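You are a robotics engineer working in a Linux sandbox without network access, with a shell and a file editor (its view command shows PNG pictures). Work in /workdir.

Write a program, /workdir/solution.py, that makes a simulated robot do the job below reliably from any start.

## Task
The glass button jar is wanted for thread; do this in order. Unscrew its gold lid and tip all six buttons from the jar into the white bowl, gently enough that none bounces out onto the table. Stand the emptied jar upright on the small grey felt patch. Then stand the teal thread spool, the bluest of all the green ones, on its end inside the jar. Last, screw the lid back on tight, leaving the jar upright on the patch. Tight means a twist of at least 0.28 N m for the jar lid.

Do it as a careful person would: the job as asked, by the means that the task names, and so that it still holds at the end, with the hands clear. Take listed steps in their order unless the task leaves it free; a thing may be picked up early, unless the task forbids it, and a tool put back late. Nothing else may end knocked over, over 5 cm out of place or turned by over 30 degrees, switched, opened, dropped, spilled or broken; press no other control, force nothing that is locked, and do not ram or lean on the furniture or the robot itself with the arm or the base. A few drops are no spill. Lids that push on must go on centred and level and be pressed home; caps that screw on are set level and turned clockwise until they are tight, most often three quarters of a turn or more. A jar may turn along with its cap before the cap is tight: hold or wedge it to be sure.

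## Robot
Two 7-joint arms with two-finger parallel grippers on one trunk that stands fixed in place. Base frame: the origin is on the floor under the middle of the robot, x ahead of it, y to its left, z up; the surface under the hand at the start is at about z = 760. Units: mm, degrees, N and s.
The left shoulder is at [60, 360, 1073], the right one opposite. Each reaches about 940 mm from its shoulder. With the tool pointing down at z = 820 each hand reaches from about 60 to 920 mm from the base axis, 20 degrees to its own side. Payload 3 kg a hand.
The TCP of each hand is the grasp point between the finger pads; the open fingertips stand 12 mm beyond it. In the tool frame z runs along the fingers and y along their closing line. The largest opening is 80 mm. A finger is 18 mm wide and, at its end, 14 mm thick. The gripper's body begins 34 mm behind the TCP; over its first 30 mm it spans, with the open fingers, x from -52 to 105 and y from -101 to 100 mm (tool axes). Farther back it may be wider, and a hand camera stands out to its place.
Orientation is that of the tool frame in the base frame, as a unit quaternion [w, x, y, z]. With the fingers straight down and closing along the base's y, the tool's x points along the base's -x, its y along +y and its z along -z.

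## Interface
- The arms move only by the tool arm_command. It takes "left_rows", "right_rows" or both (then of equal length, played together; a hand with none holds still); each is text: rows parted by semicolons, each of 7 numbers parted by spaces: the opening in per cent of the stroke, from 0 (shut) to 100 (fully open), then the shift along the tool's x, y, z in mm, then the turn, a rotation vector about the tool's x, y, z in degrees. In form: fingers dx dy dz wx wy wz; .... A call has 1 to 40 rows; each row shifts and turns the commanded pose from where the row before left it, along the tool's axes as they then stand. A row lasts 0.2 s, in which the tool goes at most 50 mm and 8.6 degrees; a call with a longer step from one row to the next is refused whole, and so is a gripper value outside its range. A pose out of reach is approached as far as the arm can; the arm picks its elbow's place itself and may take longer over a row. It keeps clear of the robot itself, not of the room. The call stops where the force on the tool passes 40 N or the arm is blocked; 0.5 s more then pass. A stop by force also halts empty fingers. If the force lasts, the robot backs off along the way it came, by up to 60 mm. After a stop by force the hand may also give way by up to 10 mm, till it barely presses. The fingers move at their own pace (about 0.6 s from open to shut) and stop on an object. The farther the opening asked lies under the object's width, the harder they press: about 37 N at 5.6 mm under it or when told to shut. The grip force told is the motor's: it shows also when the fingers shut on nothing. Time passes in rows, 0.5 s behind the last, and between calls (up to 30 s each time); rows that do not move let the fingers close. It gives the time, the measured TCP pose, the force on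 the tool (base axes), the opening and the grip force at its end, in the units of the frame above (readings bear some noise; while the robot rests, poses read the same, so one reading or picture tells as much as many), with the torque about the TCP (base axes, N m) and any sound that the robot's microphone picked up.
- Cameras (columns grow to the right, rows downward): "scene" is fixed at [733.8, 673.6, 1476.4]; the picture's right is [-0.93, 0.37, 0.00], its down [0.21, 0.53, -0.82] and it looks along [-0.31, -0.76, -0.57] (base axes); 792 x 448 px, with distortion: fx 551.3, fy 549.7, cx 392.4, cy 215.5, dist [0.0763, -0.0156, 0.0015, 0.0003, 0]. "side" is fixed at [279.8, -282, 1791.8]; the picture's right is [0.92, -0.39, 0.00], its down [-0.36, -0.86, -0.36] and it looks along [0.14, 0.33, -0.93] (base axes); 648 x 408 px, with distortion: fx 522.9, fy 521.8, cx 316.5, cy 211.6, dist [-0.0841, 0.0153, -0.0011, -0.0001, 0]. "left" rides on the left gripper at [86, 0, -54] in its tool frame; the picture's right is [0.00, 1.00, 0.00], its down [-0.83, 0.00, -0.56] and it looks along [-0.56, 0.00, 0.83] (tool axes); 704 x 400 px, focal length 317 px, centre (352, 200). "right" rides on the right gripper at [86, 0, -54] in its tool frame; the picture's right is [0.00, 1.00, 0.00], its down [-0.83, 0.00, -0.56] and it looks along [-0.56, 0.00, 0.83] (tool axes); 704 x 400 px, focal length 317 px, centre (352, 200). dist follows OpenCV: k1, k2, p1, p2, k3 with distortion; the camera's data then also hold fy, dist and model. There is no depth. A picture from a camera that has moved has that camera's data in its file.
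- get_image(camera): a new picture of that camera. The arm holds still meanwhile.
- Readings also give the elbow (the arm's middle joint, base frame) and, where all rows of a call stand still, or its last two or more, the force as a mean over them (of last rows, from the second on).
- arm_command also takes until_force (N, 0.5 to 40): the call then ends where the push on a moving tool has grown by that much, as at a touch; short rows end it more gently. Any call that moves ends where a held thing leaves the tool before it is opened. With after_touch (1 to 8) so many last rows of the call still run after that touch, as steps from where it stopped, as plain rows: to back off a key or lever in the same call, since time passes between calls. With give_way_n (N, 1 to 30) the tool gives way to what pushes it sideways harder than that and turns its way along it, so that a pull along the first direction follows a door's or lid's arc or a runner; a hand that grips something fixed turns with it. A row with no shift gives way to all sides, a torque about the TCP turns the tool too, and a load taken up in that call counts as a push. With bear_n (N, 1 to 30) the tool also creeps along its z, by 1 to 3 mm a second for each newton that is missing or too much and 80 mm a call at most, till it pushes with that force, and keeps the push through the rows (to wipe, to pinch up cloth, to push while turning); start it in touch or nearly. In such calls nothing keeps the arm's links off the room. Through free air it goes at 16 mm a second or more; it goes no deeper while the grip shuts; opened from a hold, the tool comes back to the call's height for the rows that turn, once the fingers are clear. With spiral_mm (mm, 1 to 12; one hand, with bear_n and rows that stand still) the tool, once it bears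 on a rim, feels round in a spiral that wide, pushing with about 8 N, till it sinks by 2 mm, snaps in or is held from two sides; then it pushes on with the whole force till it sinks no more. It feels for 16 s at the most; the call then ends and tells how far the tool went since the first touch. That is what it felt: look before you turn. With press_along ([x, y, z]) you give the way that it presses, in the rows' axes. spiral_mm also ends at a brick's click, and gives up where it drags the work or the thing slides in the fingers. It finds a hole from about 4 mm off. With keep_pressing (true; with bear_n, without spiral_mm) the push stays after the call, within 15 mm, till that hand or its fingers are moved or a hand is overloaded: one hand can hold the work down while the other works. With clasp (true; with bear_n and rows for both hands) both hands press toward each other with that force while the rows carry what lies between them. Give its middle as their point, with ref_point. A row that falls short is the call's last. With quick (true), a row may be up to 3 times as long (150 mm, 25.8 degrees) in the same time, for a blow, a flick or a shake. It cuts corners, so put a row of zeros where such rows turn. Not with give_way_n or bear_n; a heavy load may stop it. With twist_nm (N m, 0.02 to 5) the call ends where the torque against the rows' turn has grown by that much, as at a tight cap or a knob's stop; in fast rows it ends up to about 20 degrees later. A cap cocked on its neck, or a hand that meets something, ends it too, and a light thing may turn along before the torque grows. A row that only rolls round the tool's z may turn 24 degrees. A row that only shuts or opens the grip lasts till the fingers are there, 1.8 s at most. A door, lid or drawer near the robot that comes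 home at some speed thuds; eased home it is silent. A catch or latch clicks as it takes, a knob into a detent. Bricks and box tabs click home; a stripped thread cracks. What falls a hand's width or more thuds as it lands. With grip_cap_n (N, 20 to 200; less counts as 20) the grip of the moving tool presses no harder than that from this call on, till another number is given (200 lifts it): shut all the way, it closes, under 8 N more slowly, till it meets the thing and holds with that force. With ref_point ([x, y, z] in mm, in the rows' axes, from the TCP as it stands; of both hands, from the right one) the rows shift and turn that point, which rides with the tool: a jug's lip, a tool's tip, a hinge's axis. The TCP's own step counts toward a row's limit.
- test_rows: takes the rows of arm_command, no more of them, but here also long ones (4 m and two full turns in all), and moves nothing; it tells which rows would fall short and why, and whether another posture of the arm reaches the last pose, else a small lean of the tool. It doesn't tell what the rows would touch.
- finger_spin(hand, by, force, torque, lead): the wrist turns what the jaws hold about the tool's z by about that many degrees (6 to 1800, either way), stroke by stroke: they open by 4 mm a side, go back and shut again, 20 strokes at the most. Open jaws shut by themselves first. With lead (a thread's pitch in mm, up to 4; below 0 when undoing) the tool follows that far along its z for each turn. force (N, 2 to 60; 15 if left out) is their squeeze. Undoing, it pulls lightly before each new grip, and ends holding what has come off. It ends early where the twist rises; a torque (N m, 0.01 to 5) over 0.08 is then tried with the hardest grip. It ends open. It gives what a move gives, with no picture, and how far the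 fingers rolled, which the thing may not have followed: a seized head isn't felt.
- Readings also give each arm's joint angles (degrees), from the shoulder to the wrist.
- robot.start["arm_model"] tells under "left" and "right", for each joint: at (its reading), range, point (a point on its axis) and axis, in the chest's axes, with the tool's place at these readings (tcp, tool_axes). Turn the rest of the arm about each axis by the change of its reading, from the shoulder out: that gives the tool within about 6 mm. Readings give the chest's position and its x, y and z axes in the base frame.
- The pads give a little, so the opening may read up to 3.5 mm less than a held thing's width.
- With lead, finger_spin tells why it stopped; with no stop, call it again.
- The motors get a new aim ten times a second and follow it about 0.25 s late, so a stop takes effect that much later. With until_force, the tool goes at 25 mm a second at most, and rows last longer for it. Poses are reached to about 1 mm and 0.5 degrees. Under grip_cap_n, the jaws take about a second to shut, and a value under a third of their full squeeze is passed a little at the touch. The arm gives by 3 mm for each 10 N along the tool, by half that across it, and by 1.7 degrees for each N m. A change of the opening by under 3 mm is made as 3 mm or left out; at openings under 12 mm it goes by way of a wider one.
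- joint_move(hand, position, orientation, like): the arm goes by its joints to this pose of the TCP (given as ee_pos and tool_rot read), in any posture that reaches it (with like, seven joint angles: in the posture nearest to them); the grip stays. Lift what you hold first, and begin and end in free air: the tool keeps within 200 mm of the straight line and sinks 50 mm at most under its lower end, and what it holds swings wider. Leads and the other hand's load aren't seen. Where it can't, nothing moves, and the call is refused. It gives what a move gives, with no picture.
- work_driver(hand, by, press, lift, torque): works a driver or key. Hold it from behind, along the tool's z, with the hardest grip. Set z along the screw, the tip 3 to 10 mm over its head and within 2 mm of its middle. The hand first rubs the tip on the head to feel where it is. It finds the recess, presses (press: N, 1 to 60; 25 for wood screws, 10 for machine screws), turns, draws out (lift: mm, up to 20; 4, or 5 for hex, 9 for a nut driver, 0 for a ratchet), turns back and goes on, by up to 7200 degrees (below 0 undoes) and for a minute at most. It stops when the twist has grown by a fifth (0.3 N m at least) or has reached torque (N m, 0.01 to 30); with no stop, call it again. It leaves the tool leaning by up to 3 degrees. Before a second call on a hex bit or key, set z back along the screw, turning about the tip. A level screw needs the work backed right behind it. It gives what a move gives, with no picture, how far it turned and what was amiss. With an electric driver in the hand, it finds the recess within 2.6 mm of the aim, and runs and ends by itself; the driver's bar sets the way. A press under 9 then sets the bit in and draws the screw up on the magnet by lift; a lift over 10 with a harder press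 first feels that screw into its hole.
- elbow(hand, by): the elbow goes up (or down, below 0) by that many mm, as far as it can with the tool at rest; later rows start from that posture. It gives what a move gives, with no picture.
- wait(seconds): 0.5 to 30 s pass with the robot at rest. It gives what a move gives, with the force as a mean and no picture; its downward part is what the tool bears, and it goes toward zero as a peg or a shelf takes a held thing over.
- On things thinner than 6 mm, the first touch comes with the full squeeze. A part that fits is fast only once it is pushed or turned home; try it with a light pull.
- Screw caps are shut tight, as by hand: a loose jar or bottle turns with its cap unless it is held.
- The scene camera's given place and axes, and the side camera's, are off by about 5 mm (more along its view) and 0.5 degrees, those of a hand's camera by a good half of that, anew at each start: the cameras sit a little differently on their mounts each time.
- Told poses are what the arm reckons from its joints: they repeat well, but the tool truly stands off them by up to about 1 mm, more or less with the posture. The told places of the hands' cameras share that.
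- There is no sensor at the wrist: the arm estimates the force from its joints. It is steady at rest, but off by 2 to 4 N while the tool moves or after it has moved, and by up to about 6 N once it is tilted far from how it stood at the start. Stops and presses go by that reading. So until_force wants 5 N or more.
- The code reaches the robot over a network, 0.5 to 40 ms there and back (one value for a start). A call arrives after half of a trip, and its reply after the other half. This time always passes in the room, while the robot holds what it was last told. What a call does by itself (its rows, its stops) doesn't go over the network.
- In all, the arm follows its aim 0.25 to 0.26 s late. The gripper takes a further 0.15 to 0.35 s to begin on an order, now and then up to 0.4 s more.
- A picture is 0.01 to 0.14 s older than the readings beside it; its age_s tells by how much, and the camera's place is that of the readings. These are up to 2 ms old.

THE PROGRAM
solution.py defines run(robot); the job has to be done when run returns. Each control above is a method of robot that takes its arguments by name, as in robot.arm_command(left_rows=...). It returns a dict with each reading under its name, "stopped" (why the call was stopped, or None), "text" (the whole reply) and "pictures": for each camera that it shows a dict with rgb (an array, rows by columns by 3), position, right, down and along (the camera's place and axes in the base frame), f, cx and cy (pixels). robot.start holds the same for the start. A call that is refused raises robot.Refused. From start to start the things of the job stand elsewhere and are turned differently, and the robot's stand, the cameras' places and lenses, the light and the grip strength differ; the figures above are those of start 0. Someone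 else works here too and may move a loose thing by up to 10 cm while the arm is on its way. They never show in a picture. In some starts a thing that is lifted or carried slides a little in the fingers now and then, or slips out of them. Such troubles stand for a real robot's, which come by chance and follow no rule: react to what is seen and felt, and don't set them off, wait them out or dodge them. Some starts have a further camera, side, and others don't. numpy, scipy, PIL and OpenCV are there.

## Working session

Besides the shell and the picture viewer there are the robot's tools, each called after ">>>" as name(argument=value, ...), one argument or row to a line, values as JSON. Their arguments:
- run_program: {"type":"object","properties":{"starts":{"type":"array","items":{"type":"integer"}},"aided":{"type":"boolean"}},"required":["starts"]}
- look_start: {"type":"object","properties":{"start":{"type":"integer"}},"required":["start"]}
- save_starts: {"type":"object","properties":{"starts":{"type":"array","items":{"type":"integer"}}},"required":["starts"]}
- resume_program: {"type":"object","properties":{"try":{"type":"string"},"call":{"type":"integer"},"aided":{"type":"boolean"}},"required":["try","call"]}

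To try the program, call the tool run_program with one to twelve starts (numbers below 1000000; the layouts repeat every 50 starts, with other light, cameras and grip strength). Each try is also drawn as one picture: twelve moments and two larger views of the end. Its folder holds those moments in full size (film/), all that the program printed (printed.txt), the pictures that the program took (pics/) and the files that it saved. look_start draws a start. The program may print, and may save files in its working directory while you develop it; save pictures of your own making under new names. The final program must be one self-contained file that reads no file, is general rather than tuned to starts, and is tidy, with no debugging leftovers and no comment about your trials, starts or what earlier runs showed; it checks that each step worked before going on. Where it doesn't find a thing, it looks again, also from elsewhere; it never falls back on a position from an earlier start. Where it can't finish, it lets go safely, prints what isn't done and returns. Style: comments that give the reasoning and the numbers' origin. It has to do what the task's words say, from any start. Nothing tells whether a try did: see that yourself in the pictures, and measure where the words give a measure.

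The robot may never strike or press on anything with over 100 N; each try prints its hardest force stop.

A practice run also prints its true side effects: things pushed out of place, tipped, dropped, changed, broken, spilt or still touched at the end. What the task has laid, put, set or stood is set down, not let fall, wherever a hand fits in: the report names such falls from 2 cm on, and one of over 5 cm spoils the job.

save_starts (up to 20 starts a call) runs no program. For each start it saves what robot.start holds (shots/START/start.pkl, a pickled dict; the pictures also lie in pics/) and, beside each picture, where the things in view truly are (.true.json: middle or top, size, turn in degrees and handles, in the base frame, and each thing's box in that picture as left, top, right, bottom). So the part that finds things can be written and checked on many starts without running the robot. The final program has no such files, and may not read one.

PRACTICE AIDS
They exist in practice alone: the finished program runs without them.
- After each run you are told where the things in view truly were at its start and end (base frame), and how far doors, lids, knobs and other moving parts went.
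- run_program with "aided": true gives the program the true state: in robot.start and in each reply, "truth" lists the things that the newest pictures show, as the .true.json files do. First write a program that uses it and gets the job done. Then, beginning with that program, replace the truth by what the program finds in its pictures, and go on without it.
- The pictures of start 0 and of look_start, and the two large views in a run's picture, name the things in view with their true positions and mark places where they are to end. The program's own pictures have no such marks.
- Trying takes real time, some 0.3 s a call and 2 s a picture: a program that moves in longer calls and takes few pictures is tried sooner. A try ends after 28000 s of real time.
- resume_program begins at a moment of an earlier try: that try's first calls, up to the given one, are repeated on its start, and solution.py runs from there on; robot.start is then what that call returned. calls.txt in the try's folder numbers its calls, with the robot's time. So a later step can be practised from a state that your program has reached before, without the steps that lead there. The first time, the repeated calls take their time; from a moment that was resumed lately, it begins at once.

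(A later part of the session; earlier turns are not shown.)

```bash
cd /workdir; sed -n 420,1051p src/f_job.py | head -c 29000
```

```text
        self.take(holder, "jar", pose(self.jar), JAR_BALLS, 2 * JAR_R)
        self.jar = at_height((holder.pose @ holder.held)[:3, 3], self.jar[2])

    def release_jar(self):
        """Open the holder and draw it back the way it came, or upward if the arm has no room for that."""
        holder = self.holder
        if holder.cargo and self.hold:
            self.set_jar(self.jar)
        holder.fingers(80)
        self.hold = None
        back = unit(at_height(-holder.pose[:3, 2], 0))
        paths = [[moved(holder.pose, d * back + 3 * Z), moved(holder.pose, d * back + up * Z)]
                 for d, up in ((75, 60), (45, 80), (5, 90))]
        first, last = next(filter(holder.can_follow, paths), paths[-1])
        # A stretched arm swerves by 15 mm if it sets off briskly, and would brush the jar.
        shift = (first - holder.pose)[:3, 3]
        holder.go(*(moved(holder.pose, s * s * shift) for s in np.linspace(0, 1, 30)[1:]), last, step=15)

    def see_jar_in_hand(self):
        """A carried jar may have slid or swung in the fingers; the ring on its neck shows that."""
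        holder = self.holder
        shot = holder.shoot()
        T, share = fit_outline([(shot, goldness(shot))], RING_SHAPE - RING_H * Z,
                               holder.pose @ holder.held @ pose(RING_H * Z), ANY_WAY, 10, ridge=True)
        if not holder.holds(2 * JAR_R):
            raise Trouble("the jar slipped")
        if share > 0.5:
            holder.held = np.linalg.inv(holder.pose) @ T @ pose(-RING_H * Z)
            holder.load = carried(holder.held, JAR_BALLS)
        return shot

    def workplaces(self, near, strokes=()):
        """Free places where both hands can work on the jar, the easy ones near the given one first."""
        jar = self.world.things.pop("jar", None)
        between = at_height(self.left.arm.shoulder + self.right.arm.shoulder, TABLE) / 2 + 330 * X
        spots = [p for p in self.free_spots((at_height(near, TABLE) + between) / 2, JAR_R + 40, 10) if apart(p, near) > 50]
        costs = [(hold.cost + apart(p, near) / 100, p) for p in spots for hold in self.holds(p, strokes)[:1]]
        if jar:
            self.world.things["jar"] = jar
        return [p for _, p in sorted(costs, key=lambda c: c[0])[:3]]

    def shift_jar(self, places):
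        """Move the jar with the worker, by its lid or neck, where the holder cannot do it."""
        worker = self.worker
        top = self.jar + (LID_TOP if self.capped else JAR_H + 0.5) * Z
        holds = [top_hold(top, h, lean) for h in range(-180, 180, 30) for lean in (25, 10)]
        worker.fingers(80)
        T = holds[worker.reach([[moved(T, 80 * Z), T] for T in holds], skip=("jar",))]
        was, seen = self.jar, self.jar_in(worker.shoot(), self.jar, 60)
        if seen is None or apart(seen[:3, 3], was) > 15:
            raise Trouble("the jar is no longer where it was")
        self.set_jar(seen[:3, 3])
        T = moved(T, self.jar - was)
        worker.go(moved(T, 30 * Z))
        self.descend(worker, T)
        self.take(worker, "jar", pose(self.jar), JAR_BALLS, 2 * LID_R if self.capped else 48)
        if places and apart(places[0], self.jar) < 45:   # so short a way needs only to clear the felt's edge
            worker.shift(7 * Z, step=3)
            self.set_down(worker, upright(worker.held, worker.pose[:3, :3], places[0]), 5)
        else:
            worker.shift(22 * Z, step=8)
            if not self.carry_jar(worker, places):
                raise Trouble("the jar cannot be carried there")
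        worker.shift(70 * Z)

    # ---- step 1: the lid comes off

    def lid_hand_over(self, hold):
        """Bring the worker over the jar, at the angle where its strokes begin."""
        path = lid_work(self.jar + LID_TOP * Z, hold.heading, *hold.ends)
        self.worker.reach([path], skip=("jar",), other_q=hold.postures[-1], paired=True)
        if not self.worker.can_follow(path[1:]):
            raise Trouble("the arm has no room to turn the lid here")

    def grip_lid(self, top):
        """Shut the worker's fingers on the lid of the held jar, and give its top's place as they feel it.

        Off centre, the two arms bend toward each other by just as much as they miss.
        """
        hands = (self.worker, self.holder)
        before = [hand.read("ee_pos") for hand in hands]
        self.take(self.worker, "lid", pose(top), LID_BALLS, 2 * LID_R)
        own, other = (hand.read("ee_pos") - p for hand, p in zip(hands, before))
        closing = unit(at_height(self.worker.pose[:3, 1], 0))
        return top + closing * np.clip((own - other) @ closing, -4, 4)

    def open_jar(self):
        worker, holder = self.worker, self.holder
        holds = self.plan_hold(OPENING)
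        if not self.capped:   # the lid came off in an earlier attempt
            return self.see_lid()
        self.rest(worker)
        self.hold_jar(holds)
        heading, (start, end), holding = self.hold.heading, self.hold.ends, holder.aim
        worker.fingers(80)
        self.lid_hand_over(self.hold)
        seen = self.jar_in(worker.shoot(), self.jar, 20)
        if seen is None or not self.capped:
            raise Trouble("the lid was lost from sight")
        top = (at_height(seen[:3, 3], self.jar[2]) + self.jar) / 2 + LID_TOP * Z   # both cameras count alike
        first = stroke(top, heading, start, end)[0]
        worker.go(moved(first, 30 * Z))
        self.descend(worker, first, 3)
        rise = PITCH * (end - start) / 360
        for turned in range(end - start, 900, end - start):
            top = self.grip_lid(top)
            poses = stroke(top, heading, start, end, rise)
            if worker.follow(poses[1:], twist=5):
                raise Trouble("the lid would not turn")
            # The thread is a little over three quarters of a turn long: from there on, try a light pull.
            top = top + rise * (turned < 360) * Z
            if turned > 340:
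                if not worker.feel(moved(poses[-1], 14 * Z), step=1.5, force=7):
                    break
                worker.follow(poses[-1:], step=2)
                holder.follow([holding])   # the stop has left it where the pull took it
            worker.fingers(70)
            worker.go(*stroke(top, heading, end, start), twist=8)
        else:
            raise Trouble("the lid does not come off")
        self.capped = False
        worker.go(moved(worker.pose, 20 * Z), moved(worker.pose, 30 * Z + 45 * toward(heading)), step=15)
        self.put_aside(worker, self.lid_spots())

    def lid_spots(self):
        """Free places for the lid, the handy ones first.

        It should not lie in the way of the hand that will hold the jar on the felt, and the other
        hand should reach it with ease.
        """
        felt = self.felt[:3, 3]
        spots = self.free_spots((felt + self.worker.pose[:3, 3]) / 2, 72, 20)
        for hold in self.holds(felt, CLOSING)[:1]:
            corridor = np.linspace(felt, felt - 260 * toward(hold.heading), 10)
            picks = [[top_hold(p + LID_H * Z, h)] for p in spots for h in range(0, 360, 60)]
            easy = {i // 6 for cost, i, _ in hold.holder.other.rank(picks, other_q=hold.holder.arm.postures(hold.holder.rest_pose)[0]) if cost < 6}
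            order = sorted(range(len(spots)), key=lambda i: (i not in easy, apart(corridor, spots[i]).min() < 150))
            spots = [spots[i] for i in order]
        return spots

    def put_aside(self, hand, spots):
        """Lay the lid or the spool on one of these spots, the first ones by preference."""
        R, held = hand.pose[:3, :3], hand.held
        if hand.cargo == "lid":
            level, height = swing(R @ held[:3, 2], Z) @ R, LID_H
        else:   # the spool lies stable on its side, so it is put down that way
            level, height = swing(R @ held[:3, 2], unit(at_height(R @ held[:3, 2], 0))) @ R, SPOOL_R + 0.5
        goals = [spun(pose(p + height * Z - level @ held[:3, 3], level), p, a)
                 for p in spots for a in range(0, 360, 30)]
        paths = [[moved(T, 45 * Z), moved(T, 6 * Z)] for T in goals]
        bias = np.arange(len(paths)) // 12 * 0.3
        if hand.cargo == "spool":   # it is to lie so that its end is easy to take next
            ends = hand.rank([[spool_hold(*(T @ held)[:3, [3, 2]].T)] for T in goals], load=NO_LOAD)
            costs = {i: cost for cost, i, _ in ends}
            bias += [costs.get(i, 30) for i in range(len(goals))]
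        self.set_down(hand, goals[hand.reach(paths, bias=bias)])
        hand.shift(80 * Z)

    # ---- step 2: the buttons go into the bowl

    def pour(self):
        holder = self.holder
        if holder.cargo != "jar":
            self.see_bowl()
            holds = self.plan_hold(())
            self.rest(self.worker)
            self.hold_jar(holds)
        self.rest(self.worker)
        self.hold = None
        holder.shift(22 * Z, step=8)
        self.see_jar_in_hand()
        doubt = True
        for _ in range(4):
            way, carry = self.plan_pour()
            holder.go(*carry, step=18, twist=5)
            if self.tip(way, doubt):
                return
            was = self.bowl
            self.see_bowl()
            self.rest(self.worker)
            doubt = apart(self.bowl, was) > 10   # if it is where it was, the holder just can't see it
        raise Trouble("the bowl does not stay in its place")

    def tip(self, way, doubt):
        """Tip the jar out and right it again. Tells whether that was done.

        Up to 100 degrees the buttons stay in, and the holder's camera checks the bowl past the jar.
        """
        holder = self.holder
        for stage in (0, 6, 10):
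            shot = self.see_jar_in_hand()
            holder.hide_load(shot)
            bowl, _ = find_bowl(shot, self.bowl, 15, least=0.3)
            if bowl is not None:
                self.set_bowl(bowl[:3, 3])
            poses = pouring(self.bowl, *way, holder.held)
            if bowl is None and doubt:
                holder.go(*poses[stage::-1], step=20, twist=7)
                return False
            holder.go(*poses[stage + 1:{0: 7, 6: 11, 10: 12}[stage]], step=15, twist=5)
        holder.go(*poses[12:], step=5, twist=1.5)
        holder.go(poses[-2], poses[-1], poses[-2], poses[-1], twist=5)   # a little rocking frees a jam in the neck
        holder.go(*poses[::-1], step=20, twist=7)
        self.see_jar_in_hand()
        return True

    def plan_pour(self):
        """The handiest direction and roll for tipping, and the way to where the tipping begins."""
        holder = self.holder
        ways = [(h, roll) for h in range(-180, 180, 20) for roll in (-75, -50, -25, 0, 25, 50, 75)]
        tips = [pouring(self.bowl, *way, holder.held) for way in ways]
        paths = [(way, lift, path + tip[1:]) for way, tip in zip(ways, tips)
                 for _, lift, path in self.level_paths(holder, tip[:1])]
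        ranked = holder.rank([path for _, _, path in paths], from_here=True, skip=("bowl",))
        for _, i, postures in sorted(ranked, key=lambda r: r[0] + paths[r[1]][1] / 60):
            way, _, path = paths[i]
            # The jar must clear the bowl on its way there; only while it is tipped may it dip in.
            carry = len(densify([holder.pose, *path[:4]], 45, 12))
            clear = holder.strain(postures[None, 1:carry]) + holder.strain(postures[None, carry:], load=NO_LOAD)
            if np.isfinite(clear[0]) and holder.can_follow(path):
                return way, path[:4]
        raise Trouble("no way to pour from this hold")

    # ---- step 3: the jar stands on the felt

    def felt_places(self):
        """The felt's middle, or a place along it if only that lets both hands work there later."""
        middle, along = self.felt[:3, 3], self.felt[:3, 0]
        # The jar's base has 19 mm to spare along the felt.
        return next(([p] for p in (middle, middle + 14 * along, middle - 14 * along) if self.holds(p, CLOSING)), [middle])

    def check_empty(self):
        """Look straight down into the jar on the felt, and tip it again if a button stayed in."""
        for _ in range(3):
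            self.jar_to_felt()
            if self.capped or not buttons_in(self.worker.look(self.jar + LID_TOP * Z, 150, (0,)), self.jar):
                return
            self.pour()
        raise Trouble("something stays in the jar")

    def jar_to_felt(self):
        holder = self.holder
        for _ in range(4):
            self.see_felt()
            if holder.cargo != "jar":
                self.see_jar()
                if self.on_felt(self.jar, 29):   # the radius of its foot
                    return
                self.shift_jar([self.felt[:3, 3]] if self.capped else self.felt_places())
                continue
            self.rest(self.worker)
            if not (self.carry_jar(holder, self.felt_places())
                    or self.carry_jar(holder, self.workplaces(self.felt[:3, 3]))
                    or self.carry_jar(holder, self.free_spots(holder.pose[:3, 3], JAR_R + 20))):
                raise Trouble("nowhere to stand the jar")
            self.release_jar()
            self.rest(holder)
        raise Trouble("the jar is not on the felt")

    # ---- step 4: the spool stands in the jar

    def spool_grips(self):
        """Holds on the spool as it lies or stands: (tool pose, spool pose, fit for the jar).

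        A hold fit for the jar is on the end that will be the top. The spool's z points to that end.
        """
        centre, axis = self.spool[:3, 3], self.spool[:3, 2]
        if abs(axis[2]) > 0.5:
            return [(pads_at(centre + (SPOOL_L / 2 - 3) * Z, tool(h, 40)), pose(centre), True)
                    for h in range(0, 360, 30)]
        taken, grips = obstacles_round(self.shot, self.spool) - centre, []
        for top in (axis, -axis):
            lengthwise, across = taken @ top, taken @ np.cross(Z, top)
            for at, lean in ((SPOOL_L / 2 - 1, 30), (SPOOL_L / 2 - 1, 36), (0, 0), (0, 15), (0, 30), (8, 36), (8, 42)):
                # A slanting finger covers this much; it is 14 mm thick and stands off by 3.5.
                if ((lengthwise > at - 15) & (lengthwise < at + 11 + lean / 3) & (abs(across) < 37.5)).sum() < 6:
                    grips.append((spool_hold(centre, top, at, lean), pose(centre, swing(Z, top)), at > 20))
        return grips

    def roll_spool(self):
        """Roll the spool away from its neighbours under the shut fingertips, to make room."""
        worker, centre, axis = self.worker, self.spool[:3, 3], self.spool[:3, 2]
        taken, across = obstacles_round(self.shot, self.spool) - centre, np.cross(Z, axis)
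        beside = taken[abs(taken @ axis) < SPOOL_L / 2] @ across
        gaps = [np.sort(np.append(side * beside[side * beside > 0], [90] * 4))[3] for side in (1, -1)]
        out = across if gaps[0] > gaps[1] else -across
        # The spool goes half as far as the fingertips, and 24 mm is all that their width allows.
        distance = min(24, 42 - min(gaps), abs(gaps[0] - gaps[1]) / 2)
        if distance < 3:
            raise Trouble("there is no room round the spool")
        paths = []
        for R in [tool(heading_of(top), lean) for top in (axis, -axis) for lean in (10, -10, -20, -30, -36, -42)]:
            tip = min(PAD_CORNERS @ R.T, key=lambda corner: corner[2])
            T = pose(centre + SPOOL_R * Z - distance / 2 * out - tip, R)
            paths.append([moved(T, -60 * R[:, 2]), moved(T, 5 * Z), T, moved(T, 2 * distance * out)])
        worker.fingers(0)
        path = paths[worker.reach(paths, skip=("spool",))]
        shift = self.spool_shift()
        worker.go(moved(path[1], shift), step=15)
        if not worker.feel(moved(path[2], shift - 6 * Z), step=1, force=5):
            raise Trouble("the fingertips missed the spool")
        # 1.8 mm into the arm's give are about 6 N: enough for the pads to drive it.
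        press = moved(worker.pose, -1.8 * Z)
        worker.follow([press, moved(press, 2 * distance * out), moved(press, 2 * distance * out + 5 * Z)], step=4)
        worker.shift(20 * Z - 45 * worker.pose[:3, 2])
        self.set_spool(moved(self.spool, distance * out))

    def spool_shift(self):
        """A last look from the hand's present pose: how far the spool is from where it was taken to be."""
        shot = self.worker.shoot()
        T, share = fit_outline([(shot, tealness(shot))], SPOOL_SHAPE, self.spool, ON_TABLE, 8)
        if share < 0.4 or apart(T[:3, 3], self.spool[:3, 3]) > 8:
            raise Trouble("the spool is no longer where it was")
        shift = T[:3, 3] - self.spool[:3, 3]
        self.set_spool(T)
        return shift

    def pick_spool(self):
        """Pick the spool up, and tell whether the hold is fit for the jar."""
        worker = self.worker
        for _ in range(4):
            self.see_spool()
            grips = self.spool_grips()
            paths = [[moved(T, -55 * T[:3, 2]), T] for T, _, _ in grips]
            if worker.rank(paths, skip=("spool",)):
                break
            self.roll_spool()
        worker.fingers(42)
        T, spool, fit = grips[worker.reach(paths, skip=("spool",), bias=[10 * (not g[2]) for g in grips])]
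        shift = self.spool_shift()
        worker.go(moved(T, shift - 35 * T[:3, 2]))
        self.descend(worker, moved(T, shift), 6)
        self.take(worker, "spool", moved(spool, shift), SPOOL_BALLS, 2 * SPOOL_R)
        worker.go(moved(worker.pose, 12 * Z), moved(worker.pose, 25 * Z - 45 * worker.pose[:3, 2]), step=12)
        self.see_spool_in_hand(worker.shoot())
        return fit

    def see_spool_in_hand(self, *shots):
        worker = self.worker
        T, share = fit_outline([(shot, tealness(shot)) for shot in shots], SPOOL_SHAPE,
                               worker.pose @ worker.held, (4, 4, 4, 6, 6, 6), 8)
        if share < 0.4 or not worker.holds(2 * SPOOL_R):
            raise Trouble("the spool slipped")
        worker.held = np.linalg.inv(worker.pose) @ T
        worker.load = carried(worker.held, SPOOL_BALLS)

    def over_mouth(self, R, clearance):
        """Tool pose with the held spool upright over the jar, its lower end so far above the rim."""
        return upright(self.worker.held, R, self.jar + (JAR_H + clearance + STUB + SPOOL_L / 2) * Z)

    def into_mouth(self, R):
        """The same, lowered until the pads are just above the rim: they don't fit through it."""
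        T = self.over_mouth(R, 0)
        lowest = (PAD_CORNERS @ T[:3, :3].T + T[:3, 3])[:, 2].min()
        return moved(T, (self.jar[2] + JAR_H + 1.5 - lowest) * Z)

    def line_up(self, R):
        """Bring the held spool upright over the middle of the mouth, where it has 2.5 mm of play.

        A camera judges well only across its view. So the holder looks on from the side, and
        the ring, which both see, ties the two pictures together.
        """
        worker, holder = self.worker, self.holder
        ahead = heading_of(R[:, 2])
        sides = [(ahead + side * angle, slant) for side in (1, -1) for angle in (90, 110, 130) for slant in (60, 70)]
        try:
            holder.reach([[holder.view(self.jar + (JAR_H + 10) * Z, 240, h + flip, -slant if flip else slant)]
                         for h, slant in sides for flip in (0, 180)])
        except Trouble:
            pass   # one view has to do; the way down is felt for in any case
        for _ in range(5):
            shots = [worker.shoot(), holder.shoot()]
            shots[1].hide_gripper(worker.pose, worker.read("opening"), 3)
            rings = [find_ring(shot, self.jar[2], self.jar, 30, (5, 5, 2, 0.01, 0.01, 0.01)) for shot in shots]
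            if rings[0] is None:
                raise Trouble("the jar is no longer where it was")
            self.set_jar(rings[0][:3, 3])
            if rings[1] is None:
                shots.pop()
            else:
                shots[1].frame = moved(shots[1].frame, (rings[0] - rings[1])[:3, 3])
            self.see_spool_in_hand(*shots)
            T = self.over_mouth(R, 8)
            if np.linalg.norm(T[:3, 3] - worker.pose[:3, 3]) < 0.8:
                break
            worker.go(T, step=8)

    def insert_spool(self):
        worker = self.worker
        for _ in range(4):
            if self.pick_spool():
                break
            self.put_aside(worker, self.free_spots((self.jar + self.spool[:3, 3]) / 2, 72))
        else:
            raise Trouble("no hold on the spool's end")
        turns = [tool(h, 60) for h in range(0, 360, 20)]
        R = turns[worker.reach([[self.over_mouth(R, 35), self.into_mouth(R)] for R in turns], skip=("jar",))]
        # The camera is under the hand now. 15 mm over the rim it still clears the jar, wherever
        # that may be, and sees the spool and the ring in one picture.
        worker.go(self.over_mouth(R, 15), step=10)
        self.line_up(R)
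        self.descend(worker, self.into_mouth(R), 4)
        worker.fingers(55)
        worker.go(moved(worker.pose, 25 * Z), moved(worker.pose, 60 * Z - 50 * worker.pose[:3, 2]))
        self.spool = pose(self.jar)
        self.rest(self.holder)

    def rock_jar(self):
        """Stand a leaning spool up. With the jar on its side the spool comes to lie along the glass,
        and it stays there while the jar is slowly stood up again."""
        holder = self.holder
        holds = self.plan_hold(())
        self.rest(self.worker)
        self.hold_jar(holds)
        self.hold = None
        holder.shift(22 * Z, step=8)
        self.see_jar_in_hand()
        paths = [laying_over(holder.pose @ holder.held, h, holder.held) for h in range(0, 360, 30)]
        ranked = holder.rank(paths, from_here=True, bias=[(path[-1][2, 3] - TABLE) / 30 for path in paths])
        path = next((paths[i] for _, i, _ in ranked if holder.can_follow(paths[i])), None)
        if path is None:
            raise Trouble("no room to rock the jar")
        holder.go(*path, step=10, twist=4)
        holder.go(*path[::-1], step=6, twist=2.5)
        self.see_jar_in_hand()
        self.stand_here(holder)
        self.release_jar()
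        self.rest(holder)

    def spool_to_jar(self):
        self.rest(self.holder)
        self.jar_to_felt()
        if self.spool_in_jar() is None:
            self.insert_spool()
        self.keep_spool_upright()

    def keep_spool_upright(self):
        for _ in range(3):
            lean = self.spool_in_jar()
            if lean is None:
                raise Trouble("the spool is not in the jar")
            if lean < 2.5:
                return
            self.rock_jar()
        raise Trouble("the spool leans in the jar")

    def spool_in_jar(self):
        self.see_jar()
        return spool_lean(self.worker.look(self.jar + JAR_H * Z, 200, (0,)), self.jar)

    # ---- step 5: the lid goes back on

    def pick_lid(self):
        worker = self.worker
        self.see_lid()
        worker.fingers(80)
        holds = [top_hold(self.lid, h) for h in range(0, 360, 30)]
        T = holds[worker.reach([[moved(T, 80 * Z), moved(T, 3 * Z)] for T in holds], skip=("lid",))]
        was, seen = self.lid, find_lid(worker.shoot(), self.lid[2], self.lid, 40, slack=(5, 5, 1, 0.01, 0.01, 0.01))
        if seen is None or apart(seen[:3, 3], was) > 15:
            raise Trouble("the lid is no longer where it was")
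        self.set_lid(seen[:3, 3])
        worker.go(moved(T, self.lid - was + 25 * Z))
        self.descend(worker, moved(T, self.lid - was), 3)
        self.take(worker, "lid", pose(self.lid), LID_BALLS, 2 * LID_R)
        worker.shift(60 * Z, step=12)

    def seat_lid(self):
        """Set the held lid level on the neck, by the holder's camera, and give its top's place."""
        worker, holder = self.worker, self.holder
        self.see_jar_in_hand()
        neck = (holder.pose @ holder.held)[:3] @ (0, 0, RING_H, 1)
        top = at_height(neck, self.jar[2] + LID_TOP + 3)   # the lid rests 3 mm above where it is tight
        R = worker.pose[:3, :3]
        # 20 mm higher its skirt, 12 mm deep, clears the rim even if the lid has swung in the fingers.
        worker.go(upright(worker.held, R, top + 40 * Z))
        worker.go(upright(worker.held, R, top + 20 * Z), step=8)
        for _ in range(4):
            shot = holder.shoot()
            shot.hide_gripper(worker.pose, worker.read("opening"), 2)
            T, share = fit_outline([(shot, goldness(shot))], LID_SHAPE, worker.pose @ worker.held, (3, 3, 3, 5, 5, 5), 6)
            if share < 0.4 or not worker.holds(2 * LID_R):
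                raise Trouble("the lid slipped")
            worker.held = np.linalg.inv(worker.pose) @ T
            if apart(T[:3, 3], top) < 0.7 and angle_between(T[:3, 2], Z) < 1.5:
                break
            worker.go(upright(worker.held, R, top + 16 * Z), step=8)
        touched = worker.feel(upright(worker.held, R, top - 5 * Z), step=1, force=5)
        if touched and (worker.pose @ worker.held)[2, 3] > top[2] + 3:   # it has only 1.5 mm of play on the rim
            worker.follow([worker.pose], bear_n=6, spiral_mm=3, press_along=(-worker.pose[2, :3]).tolist())
            worker.aim = worker.pose
        rest = (worker.pose @ worker.held)[:3, 3]
        if not touched or rest[2] > top[2] + 3:
            worker.shift(25 * Z, step=5)
            raise Trouble("the lid does not sit on the neck")
        return rest

    def close_jar(self):
        self.rest(self.holder)
        self.see_jar()
        if not self.capped:   # the last chance to look inside
            self.keep_spool_upright()
        holds = self.plan_hold(CLOSING)
        worker, holder = self.worker, self.holder
        self.rest(holder)
        if not self.capped:   # otherwise it is on from an earlier attempt
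            self.pick_lid()
        self.lid_hand_over(holds[0])
        self.hold_jar(holds)
        self.lid_hand_over(self.hold)
        if self.capped:
            top = self.jar + (LID_TOP + 1.5) * Z
            worker.fingers(80)
            worker.go(moved(stroke(top, self.hold.heading, *self.hold.ends)[0], 30 * Z))
        else:
            top = self.seat_lid()
            worker.fingers(70)
            self.capped = True
        twist = self.screw_down(top)
        worker.fingers(80)
        worker.go(moved(worker.pose, 35 * Z), moved(worker.pose, 80 * Z + 25 * toward(self.hold.heading)))
        shot = holder.shoot()
        T, share = fit_outline([(shot, goldness(shot))], CAPPED_SHAPE, pose(self.jar + LID_TOP * Z), ANY_WAY, 6)
        self.release_jar()
        # A cocked lid feels tight too, but it slants and stands high.
        if share > 0.5 and (angle_between(T[:3, 2], Z) > 6 or T[2, 3] > self.jar[2] + LID_TOP + 2.5):
            self.open_jar()
            raise Trouble("the lid sat crooked")
        if twist < 1.5 * TIGHT:
            raise Trouble("the lid is not tight")
        print(f"The lid is tightened to about {twist:.2f} N m.")
        self.let_go()

    def screw_down(self, top):
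        """Turn the lid clockwise until it is tight, and give the greatest twist that was felt.

        The hands feel the twist with opposite signs; their mean is good to about 0.05 N m. It grows
        by 0.02 N m a degree, and from 0.7 on the fingers slip, so the aim is 0.5.
        """
        worker, holder = self.worker, self.holder
        heading, (start, end) = self.hold.heading, self.hold.ends
        lowest, best, slack = self.jar[2] + LID_TOP, 0.0, None
        for _ in range(720 // (start - end)):
            worker.go(top_hold(top, heading + 180 + start), twist=8, step=8)
            top = self.grip_lid(top)
            if slack is None:
                slack = worker.read("moment")[2] - holder.read("moment")[2]
            sink = max(PITCH * (end - start) / 360, lowest - top[2])
            worker.follow(stroke(top, heading, start, end, sink)[1:], twist=5, twist_nm=0.3)
            angle, beyond = (heading_of(worker.aim[:3, 1]) - 90 - heading) % 360 - 180, 0
            # From the first resistance on, go by small steps and read the twist after each.
            while True:
                twist = (worker.read("moment")[2] - holder.read("moment")[2] - slack) / 2
                best = max(best, twist)
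                if best > 0.5 or beyond > 15:
                    return best
                if angle < end + 1:
                    break
                step = min(3 if twist > 0.15 else 8, angle - end)
                angle -= step
                beyond += step * (best > 1.5 * TIGHT)
                worker.follow([top_hold(top + sink * Z, heading + 180 + angle)])
            top = top + sink * Z
            worker.fingers(70)
            worker.go(*stroke(top, heading, angle, start), twist=8)
        return best

    # ---- when something goes wrong

    def free_worker(self):
        worker = self.worker
        if worker.cargo and worker.holds(worker.width):
            if worker.cargo == "jar":
                self.stand_here(worker)
            elif 
```

```bash
cd /workdir; sed -n 420,1051p src/f_job.py | tail -c +29001
```

```text
worker.cargo == "spool" or not self.on_neck():
                worker.shift(40 * Z, step=10)
                self.put_aside(worker, self.free_spots(worker.pose[:3, 3], 72))
        if worker.cargo:
            worker.fingers(80)
        if worker.pose[2, 3] < TABLE + 170:
            worker.shift(70 * Z)

    def on_neck(self):
        """Whether the lid in the worker's fingers is down on the jar."""
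        top = (self.worker.pose @ self.worker.held)[:3, 3]
        return apart(top, self.jar) < 10 and top[2] < self.jar[2] + LID_TOP + 8

    def free_holder(self):
        holder = self.holder
        if holder.cargo and holder.holds(holder.width) and self.hold is None:
            if not self.carry_jar(holder, self.free_spots(holder.pose[:3, 3], JAR_R + 20)):
                self.stand_here(holder)
        if holder.pose[2, 3] < TABLE + 100:
            self.release_jar()
        elif holder.cargo:
            holder.fingers(80)

    def stand_here(self, hand):
        below = at_height((hand.pose @ hand.held)[:3, 3], TABLE + FELT_H)
        self.set_down(hand, upright(hand.held, hand.pose[:3, :3], below))

    def let_go(self):
        """Put down whatever is still held and bring both hands clear."""
        for act in (self.free_worker, self.free_holder, lambda: self.rest(self.worker), lambda: self.rest(self.holder)):
            for _ in range(3):
                try:
                    act()
                    break
                except (Trouble, self.worker.robot.Refused) as trouble:
                    print(f"While letting go: {trouble}")
        self.worker, self.holder = self.left, self.right


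def run(robot):
    job = Job(robot)
    steps = [("finding the things", job.survey), ("unscrewing the lid", job.open_jar),
             ("tipping the buttons into the bowl", job.pour), ("standing the emptied jar on the felt", job.check_empty),
             ("standing the spool in the jar", job.spool_to_jar), ("screwing the lid on", job.close_jar),
             ("leaving the jar on the felt", job.jar_to_felt)]
    for number, (name, step) in enumerate(steps):
        for _ in range(8):
            try:
                step()
                break
            except (Trouble, robot.Refused) as trouble:
                print(f"While {name}: {trouble}")
                job.let_go()
        else:
            print("Not done:", ", ".join(name for name, _ in steps[number:]))
            return
    job.let_go()
    print("Done.")
```

```bash
cd /workdir; ./lg 039_start25 55 130 | cut -c1-260
```

```text
 56 58.3 shot 056_calibrate_right.pkl
 56 58.3 find_lid 861 [283. -112.2 861.] 40 [6] -> T[286.9 -114. 854.3]  
 60 63.0 shot 060_calibrate_right.pkl
 60 63.0 find_lid 861 [283. -112.2 861.] 40 [6] -> T[277.9 -113.5 853.8]  
 60 63.0 camera_correction -> (T[3.1 1.5 -7.4] ,0.30) 
 60 63.0 <calibrate T[3.1 1.5 -7.4]  
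 62 66.4 open_jar 
 62 66.4 plan_hold ((-40,40),(-50,10),(-50,-10))
 62 66.4 see_jar 
 65 71.0 shot 065_see_jar_left.pkl
 65 71.0 find_lid 861 [283. -112.2 861.] 110 [6] -> T[282.9 -112.3 860.6]  
 65 71.0 <see_jar [282.9 -112.3 760.] err [0.9 1.7] 
 65 71.0 holds [282.9 -112.3 760.] ((-40,40),(-50,10),(-50,-10))
 65 71.0 <holds -> [7] 
 65 71.0 <plan_hold -> [7] 
 67 76.6 hold_jar [7]
 68 77.3 right.fingers 80 opening 80.0 
 73 82.2 shot 073_hold_jar_right.pkl
 73 82.2 find_lid 861 [282.9 -112.3 760.] 60 [6] -> T[282.3 -112.3 861.2]  
 75 83.6 shot 075_hold_jar_right.pkl
 75 83.6 find_lid 861 [282.3 -112.3 760.] 60 [6] -> T[281.5 -112.1 861.5]  
 77 84.8 shot 077_hold_jar_right.pkl
 77 84.8 find_lid 861 [281.5 -112.1 760.] 60 [6] -> T[281.7 -112.4 861.4]  
 77 84.8 descend right T[276.5 -109.4 813.] z[86 -50 -14]
 78 87.6 right.feel T[276.5 -109.4 813.] z[86 -50 -14] -> False T[276.1 -109.5 812.6] z[86 -50 -14] 
 79 88.3 take right jar T[281.7 -112.4 760.]  64
 80 90.1 right.fingers 0 opening 62.4 
 81 91.6 left.fingers 80 opening 80.0 
 81 91.6 lid_hand_over [5]
 84 97.0 REFUSED joint_move it found no way there; nothing moved gap 34 (start 193 end 34) links 7 7
 84 97.0 !! lid_hand_over the left arm cannot get there
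 84 97.0 !! open_jar the left arm cannot get there
 84 97.0 let_go 
 84 97.0 free_worker 
 84 97.0 free_holder 
 84 97.0 release_jar 
 85 98.1 right.fingers 80 opening 80.0 
 93 115.8 open_jar 
 93 115.8 plan_hold ((-40,40),(-50,10),(-50,-10))
 93 115.8 see_jar 
 96 120.2 shot 096_see_jar_left.pkl
 96 120.2 find_lid 861 [281.7 -112.5 861.] 110 [6] -> T[283.4 -111.4 860.9]  
 96 120.2 <see_jar [283.4 -111.4 760.] err [0.4 1.6] 
 96 120.2 holds [283.4 -111.4 760.] ((-40,40),(-50,10),(-50,-10))
 96 120.2 <holds -> [7] 
 96 120.2 <plan_hold -> [7] 
 98 125.3 hold_jar [7]
 99 126.0 right.fingers 80 opening 80.0 
 104 131.7 shot 104_hold_jar_right.pkl
 104 131.7 find_lid 861 [283.4 -111.4 760.] 60 [6] -> T[283. -111.5 861.3]  
 106 133.1 shot 106_hold_jar_right.pkl
 106 133.1 find_lid 861 [283. -111.5 760.] 60 [6] -> T[281.9 -111.1 861.6]  
 108 134.3 shot 108_hold_jar_right.pkl
 108 134.3 find_lid 861 [281.9 -111.1 760.] 60 [6] -> T[282.2 -111.5 861.7]  
 108 134.3 descend right T[277. -108.5 813.] z[86 -50 -14]
 109 137.1 right.feel T[277. -108.5 813.] z[86 -50 -14] -> False T[277.5 -109.4 813.] z[86 -50 -14] 
 110 137.8 take right jar T[282.2 -111.5 760.]  64
 111 139.6 right.fingers 0 opening 62.4 
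 112 141.1 left.fingers 80 opening 80.0 
 112 141.1 lid_hand_over [5]
 115 146.5 REFUSED joint_move it found no way there; nothing moved gap 35 (start 193 end 35) links 7 7
 115 146.5 !! lid_hand_over the left arm cannot get there
 115 146.5 !! open_jar the left arm cannot get there
 115 146.5 let_go 
 115 146.5 free_worker 
 115 146.5 free_holder 
 115 146.5 release_jar 
 116 147.4 right.fingers 80 opening 80.0 
 124 165.0 open_jar 
 124 165.0 plan_hold ((-40,40),(-50,10),(-50,-10))
 124 165.0 see_jar 
 127 169.4 shot 127_see_jar_left.pkl
 127 169.4 find_lid 861 [282.4 -111.2 861.] 110 [6] -> T[284.3 -110. 861.2]  
 127 169.4 <see_jar [284.3 -110. 760.] err [1.3 2.] 
 127 169.4 holds [284.3 -110. 760.] ((-40,40),(-50,10),(-50,-10))
 127 169.4 <holds -> [7] 
 127 169.4 workplaces [284.3 -110. 760.] ((-40,40),(-50,10),(-50,-10))
 127 169.4 holds [335. -55. 760.] ((-40,40),(-50,10),(-50,-10))
 127 169.4 <holds -> [9] 
 127 169.4 holds [395. -60. 760.] ((-40,40),(-50,10),(-50,-10))
 127 169.4 <holds -> [10] 
 127 169.4 holds [360. -110. 760.] ((-40,40),(-50,10),(-50,-10))
 127 169.4 <holds -> [7] 
 127 169.4 holds [360. 0. 760.] ((-40,40),(-50,10),(-50,-10))
 127 169.4 <holds -> [11] 
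 127 169.4 holds [420. -5. 760.] ((-40,40),(-50,10),(-50,-10))
 127 169.4 <holds -> [13] 
 127 169.4 holds [420. -115. 760.] ((-40,40),(-50,10),(-50,-10))
 127 169.4 <holds -> [9] 
 127 169.4 holds [335. -165. 760.] ((-40,40),(-50,10),(-50,-10))
 127 169.4 <holds -> [6] 
 127 169.4 holds [455. -55. 760.] ((-40,40),(-50,10),(-50,-10))
 127 169.4 <holds -> [12] 
 127 169.4 holds [395. -170. 760.] ((-40,40),(-50,10),(-50,-10))
 127 169.4 <holds -> [6] 
 127 169.4 holds [480. -110. 760.] ((-40,40),(-50,10),(-50,-10))
 127 169.4 <holds -> [9] 
 127 169.4 <workplaces -> ([335. -55. 760.],[360. -110. 760.],[335. -165. 760.]) 
 127 169.4 shift_jar ([335. -55. 760.],[360. -110. 760.],[335. -165. 760.])
 128 174.5 left.fingers 80 opening 80.0 
```

```bash
cd /workdir; ./lg 039_start20 235 300 | cut -c1-220 | head -70; ls runs/039_start20 | head -20; cat runs/039_start20/printed.txt
```

```text
 236 335.9 shot 236_spool_in_jar_left.pkl
 236 335.9 <spool_in_jar -> 0.17 
 236 335.9 close_jar 
 236 335.9 see_jar 
 238 337.2 shot 238_see_jar_left.pkl
 238 337.2 find_lid 864 [354.3 173.6 861.] 110 [6] 
 238 337.2 find_ring 763 [354.3 173.6 861.] 110 [6] -> T[354.2 173.7 762.7]  
 238 337.2 <see_jar [354.2 173.7 763.] err [-1.8 -1.3] 
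 238 337.2 keep_spool_upright 
 238 337.2 spool_in_jar 
 238 337.2 see_jar 
 240 338.2 shot 240_see_jar_left.pkl
 240 338.2 find_lid 864 [354.2 173.7 861.] 110 [6] 
 240 338.2 find_ring 763 [354.2 173.7 861.] 110 [6] -> T[354.4 173.9 762.8]  
 240 338.2 <see_jar [354.4 173.9 763.] err [-1.6 -1.1] 
 242 339.9 shot 242_spool_in_jar_left.pkl
 242 339.9 <spool_in_jar -> 0.12 
 242 339.9 plan_hold ((40,-40),(10,-50),(-10,-50))
 242 339.9 see_jar 
 244 341.0 shot 244_see_jar_left.pkl
 244 341.0 find_lid 864 [354.4 173.9 861.] 110 [6] 
 244 341.0 find_ring 763 [354.4 173.9 861.] 110 [6] -> T[354.8 173.1 762.6]  
 244 341.0 <see_jar [354.8 173.1 763.] err [-1.2 -1.9] 
 244 341.0 holds [354.8 173.1 763.] ((40,-40),(10,-50),(-10,-50))
 244 341.0 <holds -> ([5],[5],[5]) 
 244 341.0 <plan_hold -> ([5],[5],[5]) 
 244 341.0 pick_lid 
 244 341.0 see_lid 
 246 343.3 shot 246_see_lid_left.pkl
 246 343.3 find_lid 775 [409.9 360.1 775.] 110 -> T[408.6 357.1 775.3]  
 246 343.3 <see_lid [408.6 357.1 775.] err [-0.4 -2.9] 
 247 344.3 left.fingers 80 opening 79.9 
 253 352.9 shot 253_pick_lid_left.pkl
 253 352.9 find_lid 775 [408.6 357.1 775.] 40 -> T[409. 357.4 773.5]  
 254 354.0 descend left T[409.8 357.4 775.8] z[-42 0 -91] 3
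 255 355.9 left.feel T[409.8 357.4 775.8] z[-42 0 -91] -> False T[409.7 357.4 775.1] z[-42 0 -91] 
 255 355.9 take left lid T[409. 357.4 775.]  54
 256 357.8 left.fingers 0 opening 52.9 
 257 359.3 lid_hand_over [5]
 258 359.9 STOP joint_move stopped (left hand): the held thing left the tool; the commanded pose is now the measured one F [-0.9, 0.5, 1.1] [-0.7, 1.3
 258 359.9 !! lid_hand_over the left arm was stopped: stopped (left hand): the held thing left the tool; the commanded pose is now the measured one
 258 359.9 !! close_jar the left arm was stopped: stopped (left hand): the held thing left the tool; the commanded pose is now the measured one
 258 359.9 let_go 
 258 359.9 free_worker 
 259 361.5 left.fingers 80 opening 79.7 
 260 362.6 free_holder 
 264 369.6 close_jar 
 264 369.6 see_jar 
 267 373.1 shot 267_see_jar_left.pkl
 267 373.1 find_lid 864 [354.8 173.1 861.] 110 [6] 
 267 373.1 find_ring 763 [354.8 173.1 861.] 110 [6] -> T[354.9 173.7 762.8]  
 267 373.1 <see_jar [354.9 173.7 763.] err [-1.1 -1.3] 
 267 373.1 keep_spool_upright 
 267 373.1 spool_in_jar 
 267 373.1 see_jar 
 269 374.0 shot 269_see_jar_left.pkl
 269 374.0 find_lid 864 [354.9 173.7 861.] 110 [6] 
 269 374.0 find_ring 763 [354.9 173.7 861.] 110 [6] -> T[354.9 174.9 762.7]  
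 269 374.0 <see_jar [354.9 174.9 763.] err [-1.1 -0.1] 
 271 375.7 shot 271_spool_in_jar_left.pkl
 271 375.7 <spool_in_jar -> 0.08 
 271 375.7 plan_hold ((40,-40),(10,-50),(-10,-50))
 271 375.7 see_jar 
 273 377.0 shot 273_see_jar_left.pkl
 273 377.0 find_lid 864 [354.9 174.9 861.] 110 [6] 
 273 377.0 find_ring 763 [354.9 174.9 861.] 110 [6] -> T[355.4 173.6 762.6]  
 273 377.0 <see_jar [355.4 173.6 763.] err [-0.6 -1.4] 
 273 377.0 holds [355.4 173.6 763.] ((40,-40),(10,-50),(-10,-50))
 273 377.0 <holds -> [4] 
 273 377.0 <plan_hold -> [4] 
003_survey_left.pkl
005_survey_left.pkl
008_survey_right.pkl
010_survey_right.pkl
013_survey_left.pkl
015_survey_left.pkl
018_survey_right.pkl
020_survey_right.pkl
023_survey_left.pkl
025_survey_left.pkl
028_survey_right.pkl
030_survey_right.pkl
034_see_jar_left.pkl
036_calibrate_left.pkl
039_calibrate_left.pkl
043_calibrate_left.pkl
045_see_felt_left.pkl
047_see_bowl_left.pkl
049_see_jar_left.pkl
054_calibrate_right.pkl
While screwing the lid on: the left arm was stopped: stopped (left hand): the held thing left the tool; the commanded pose is now the measured one
The lid is tightened to about 0.54 N m.
Done.
```

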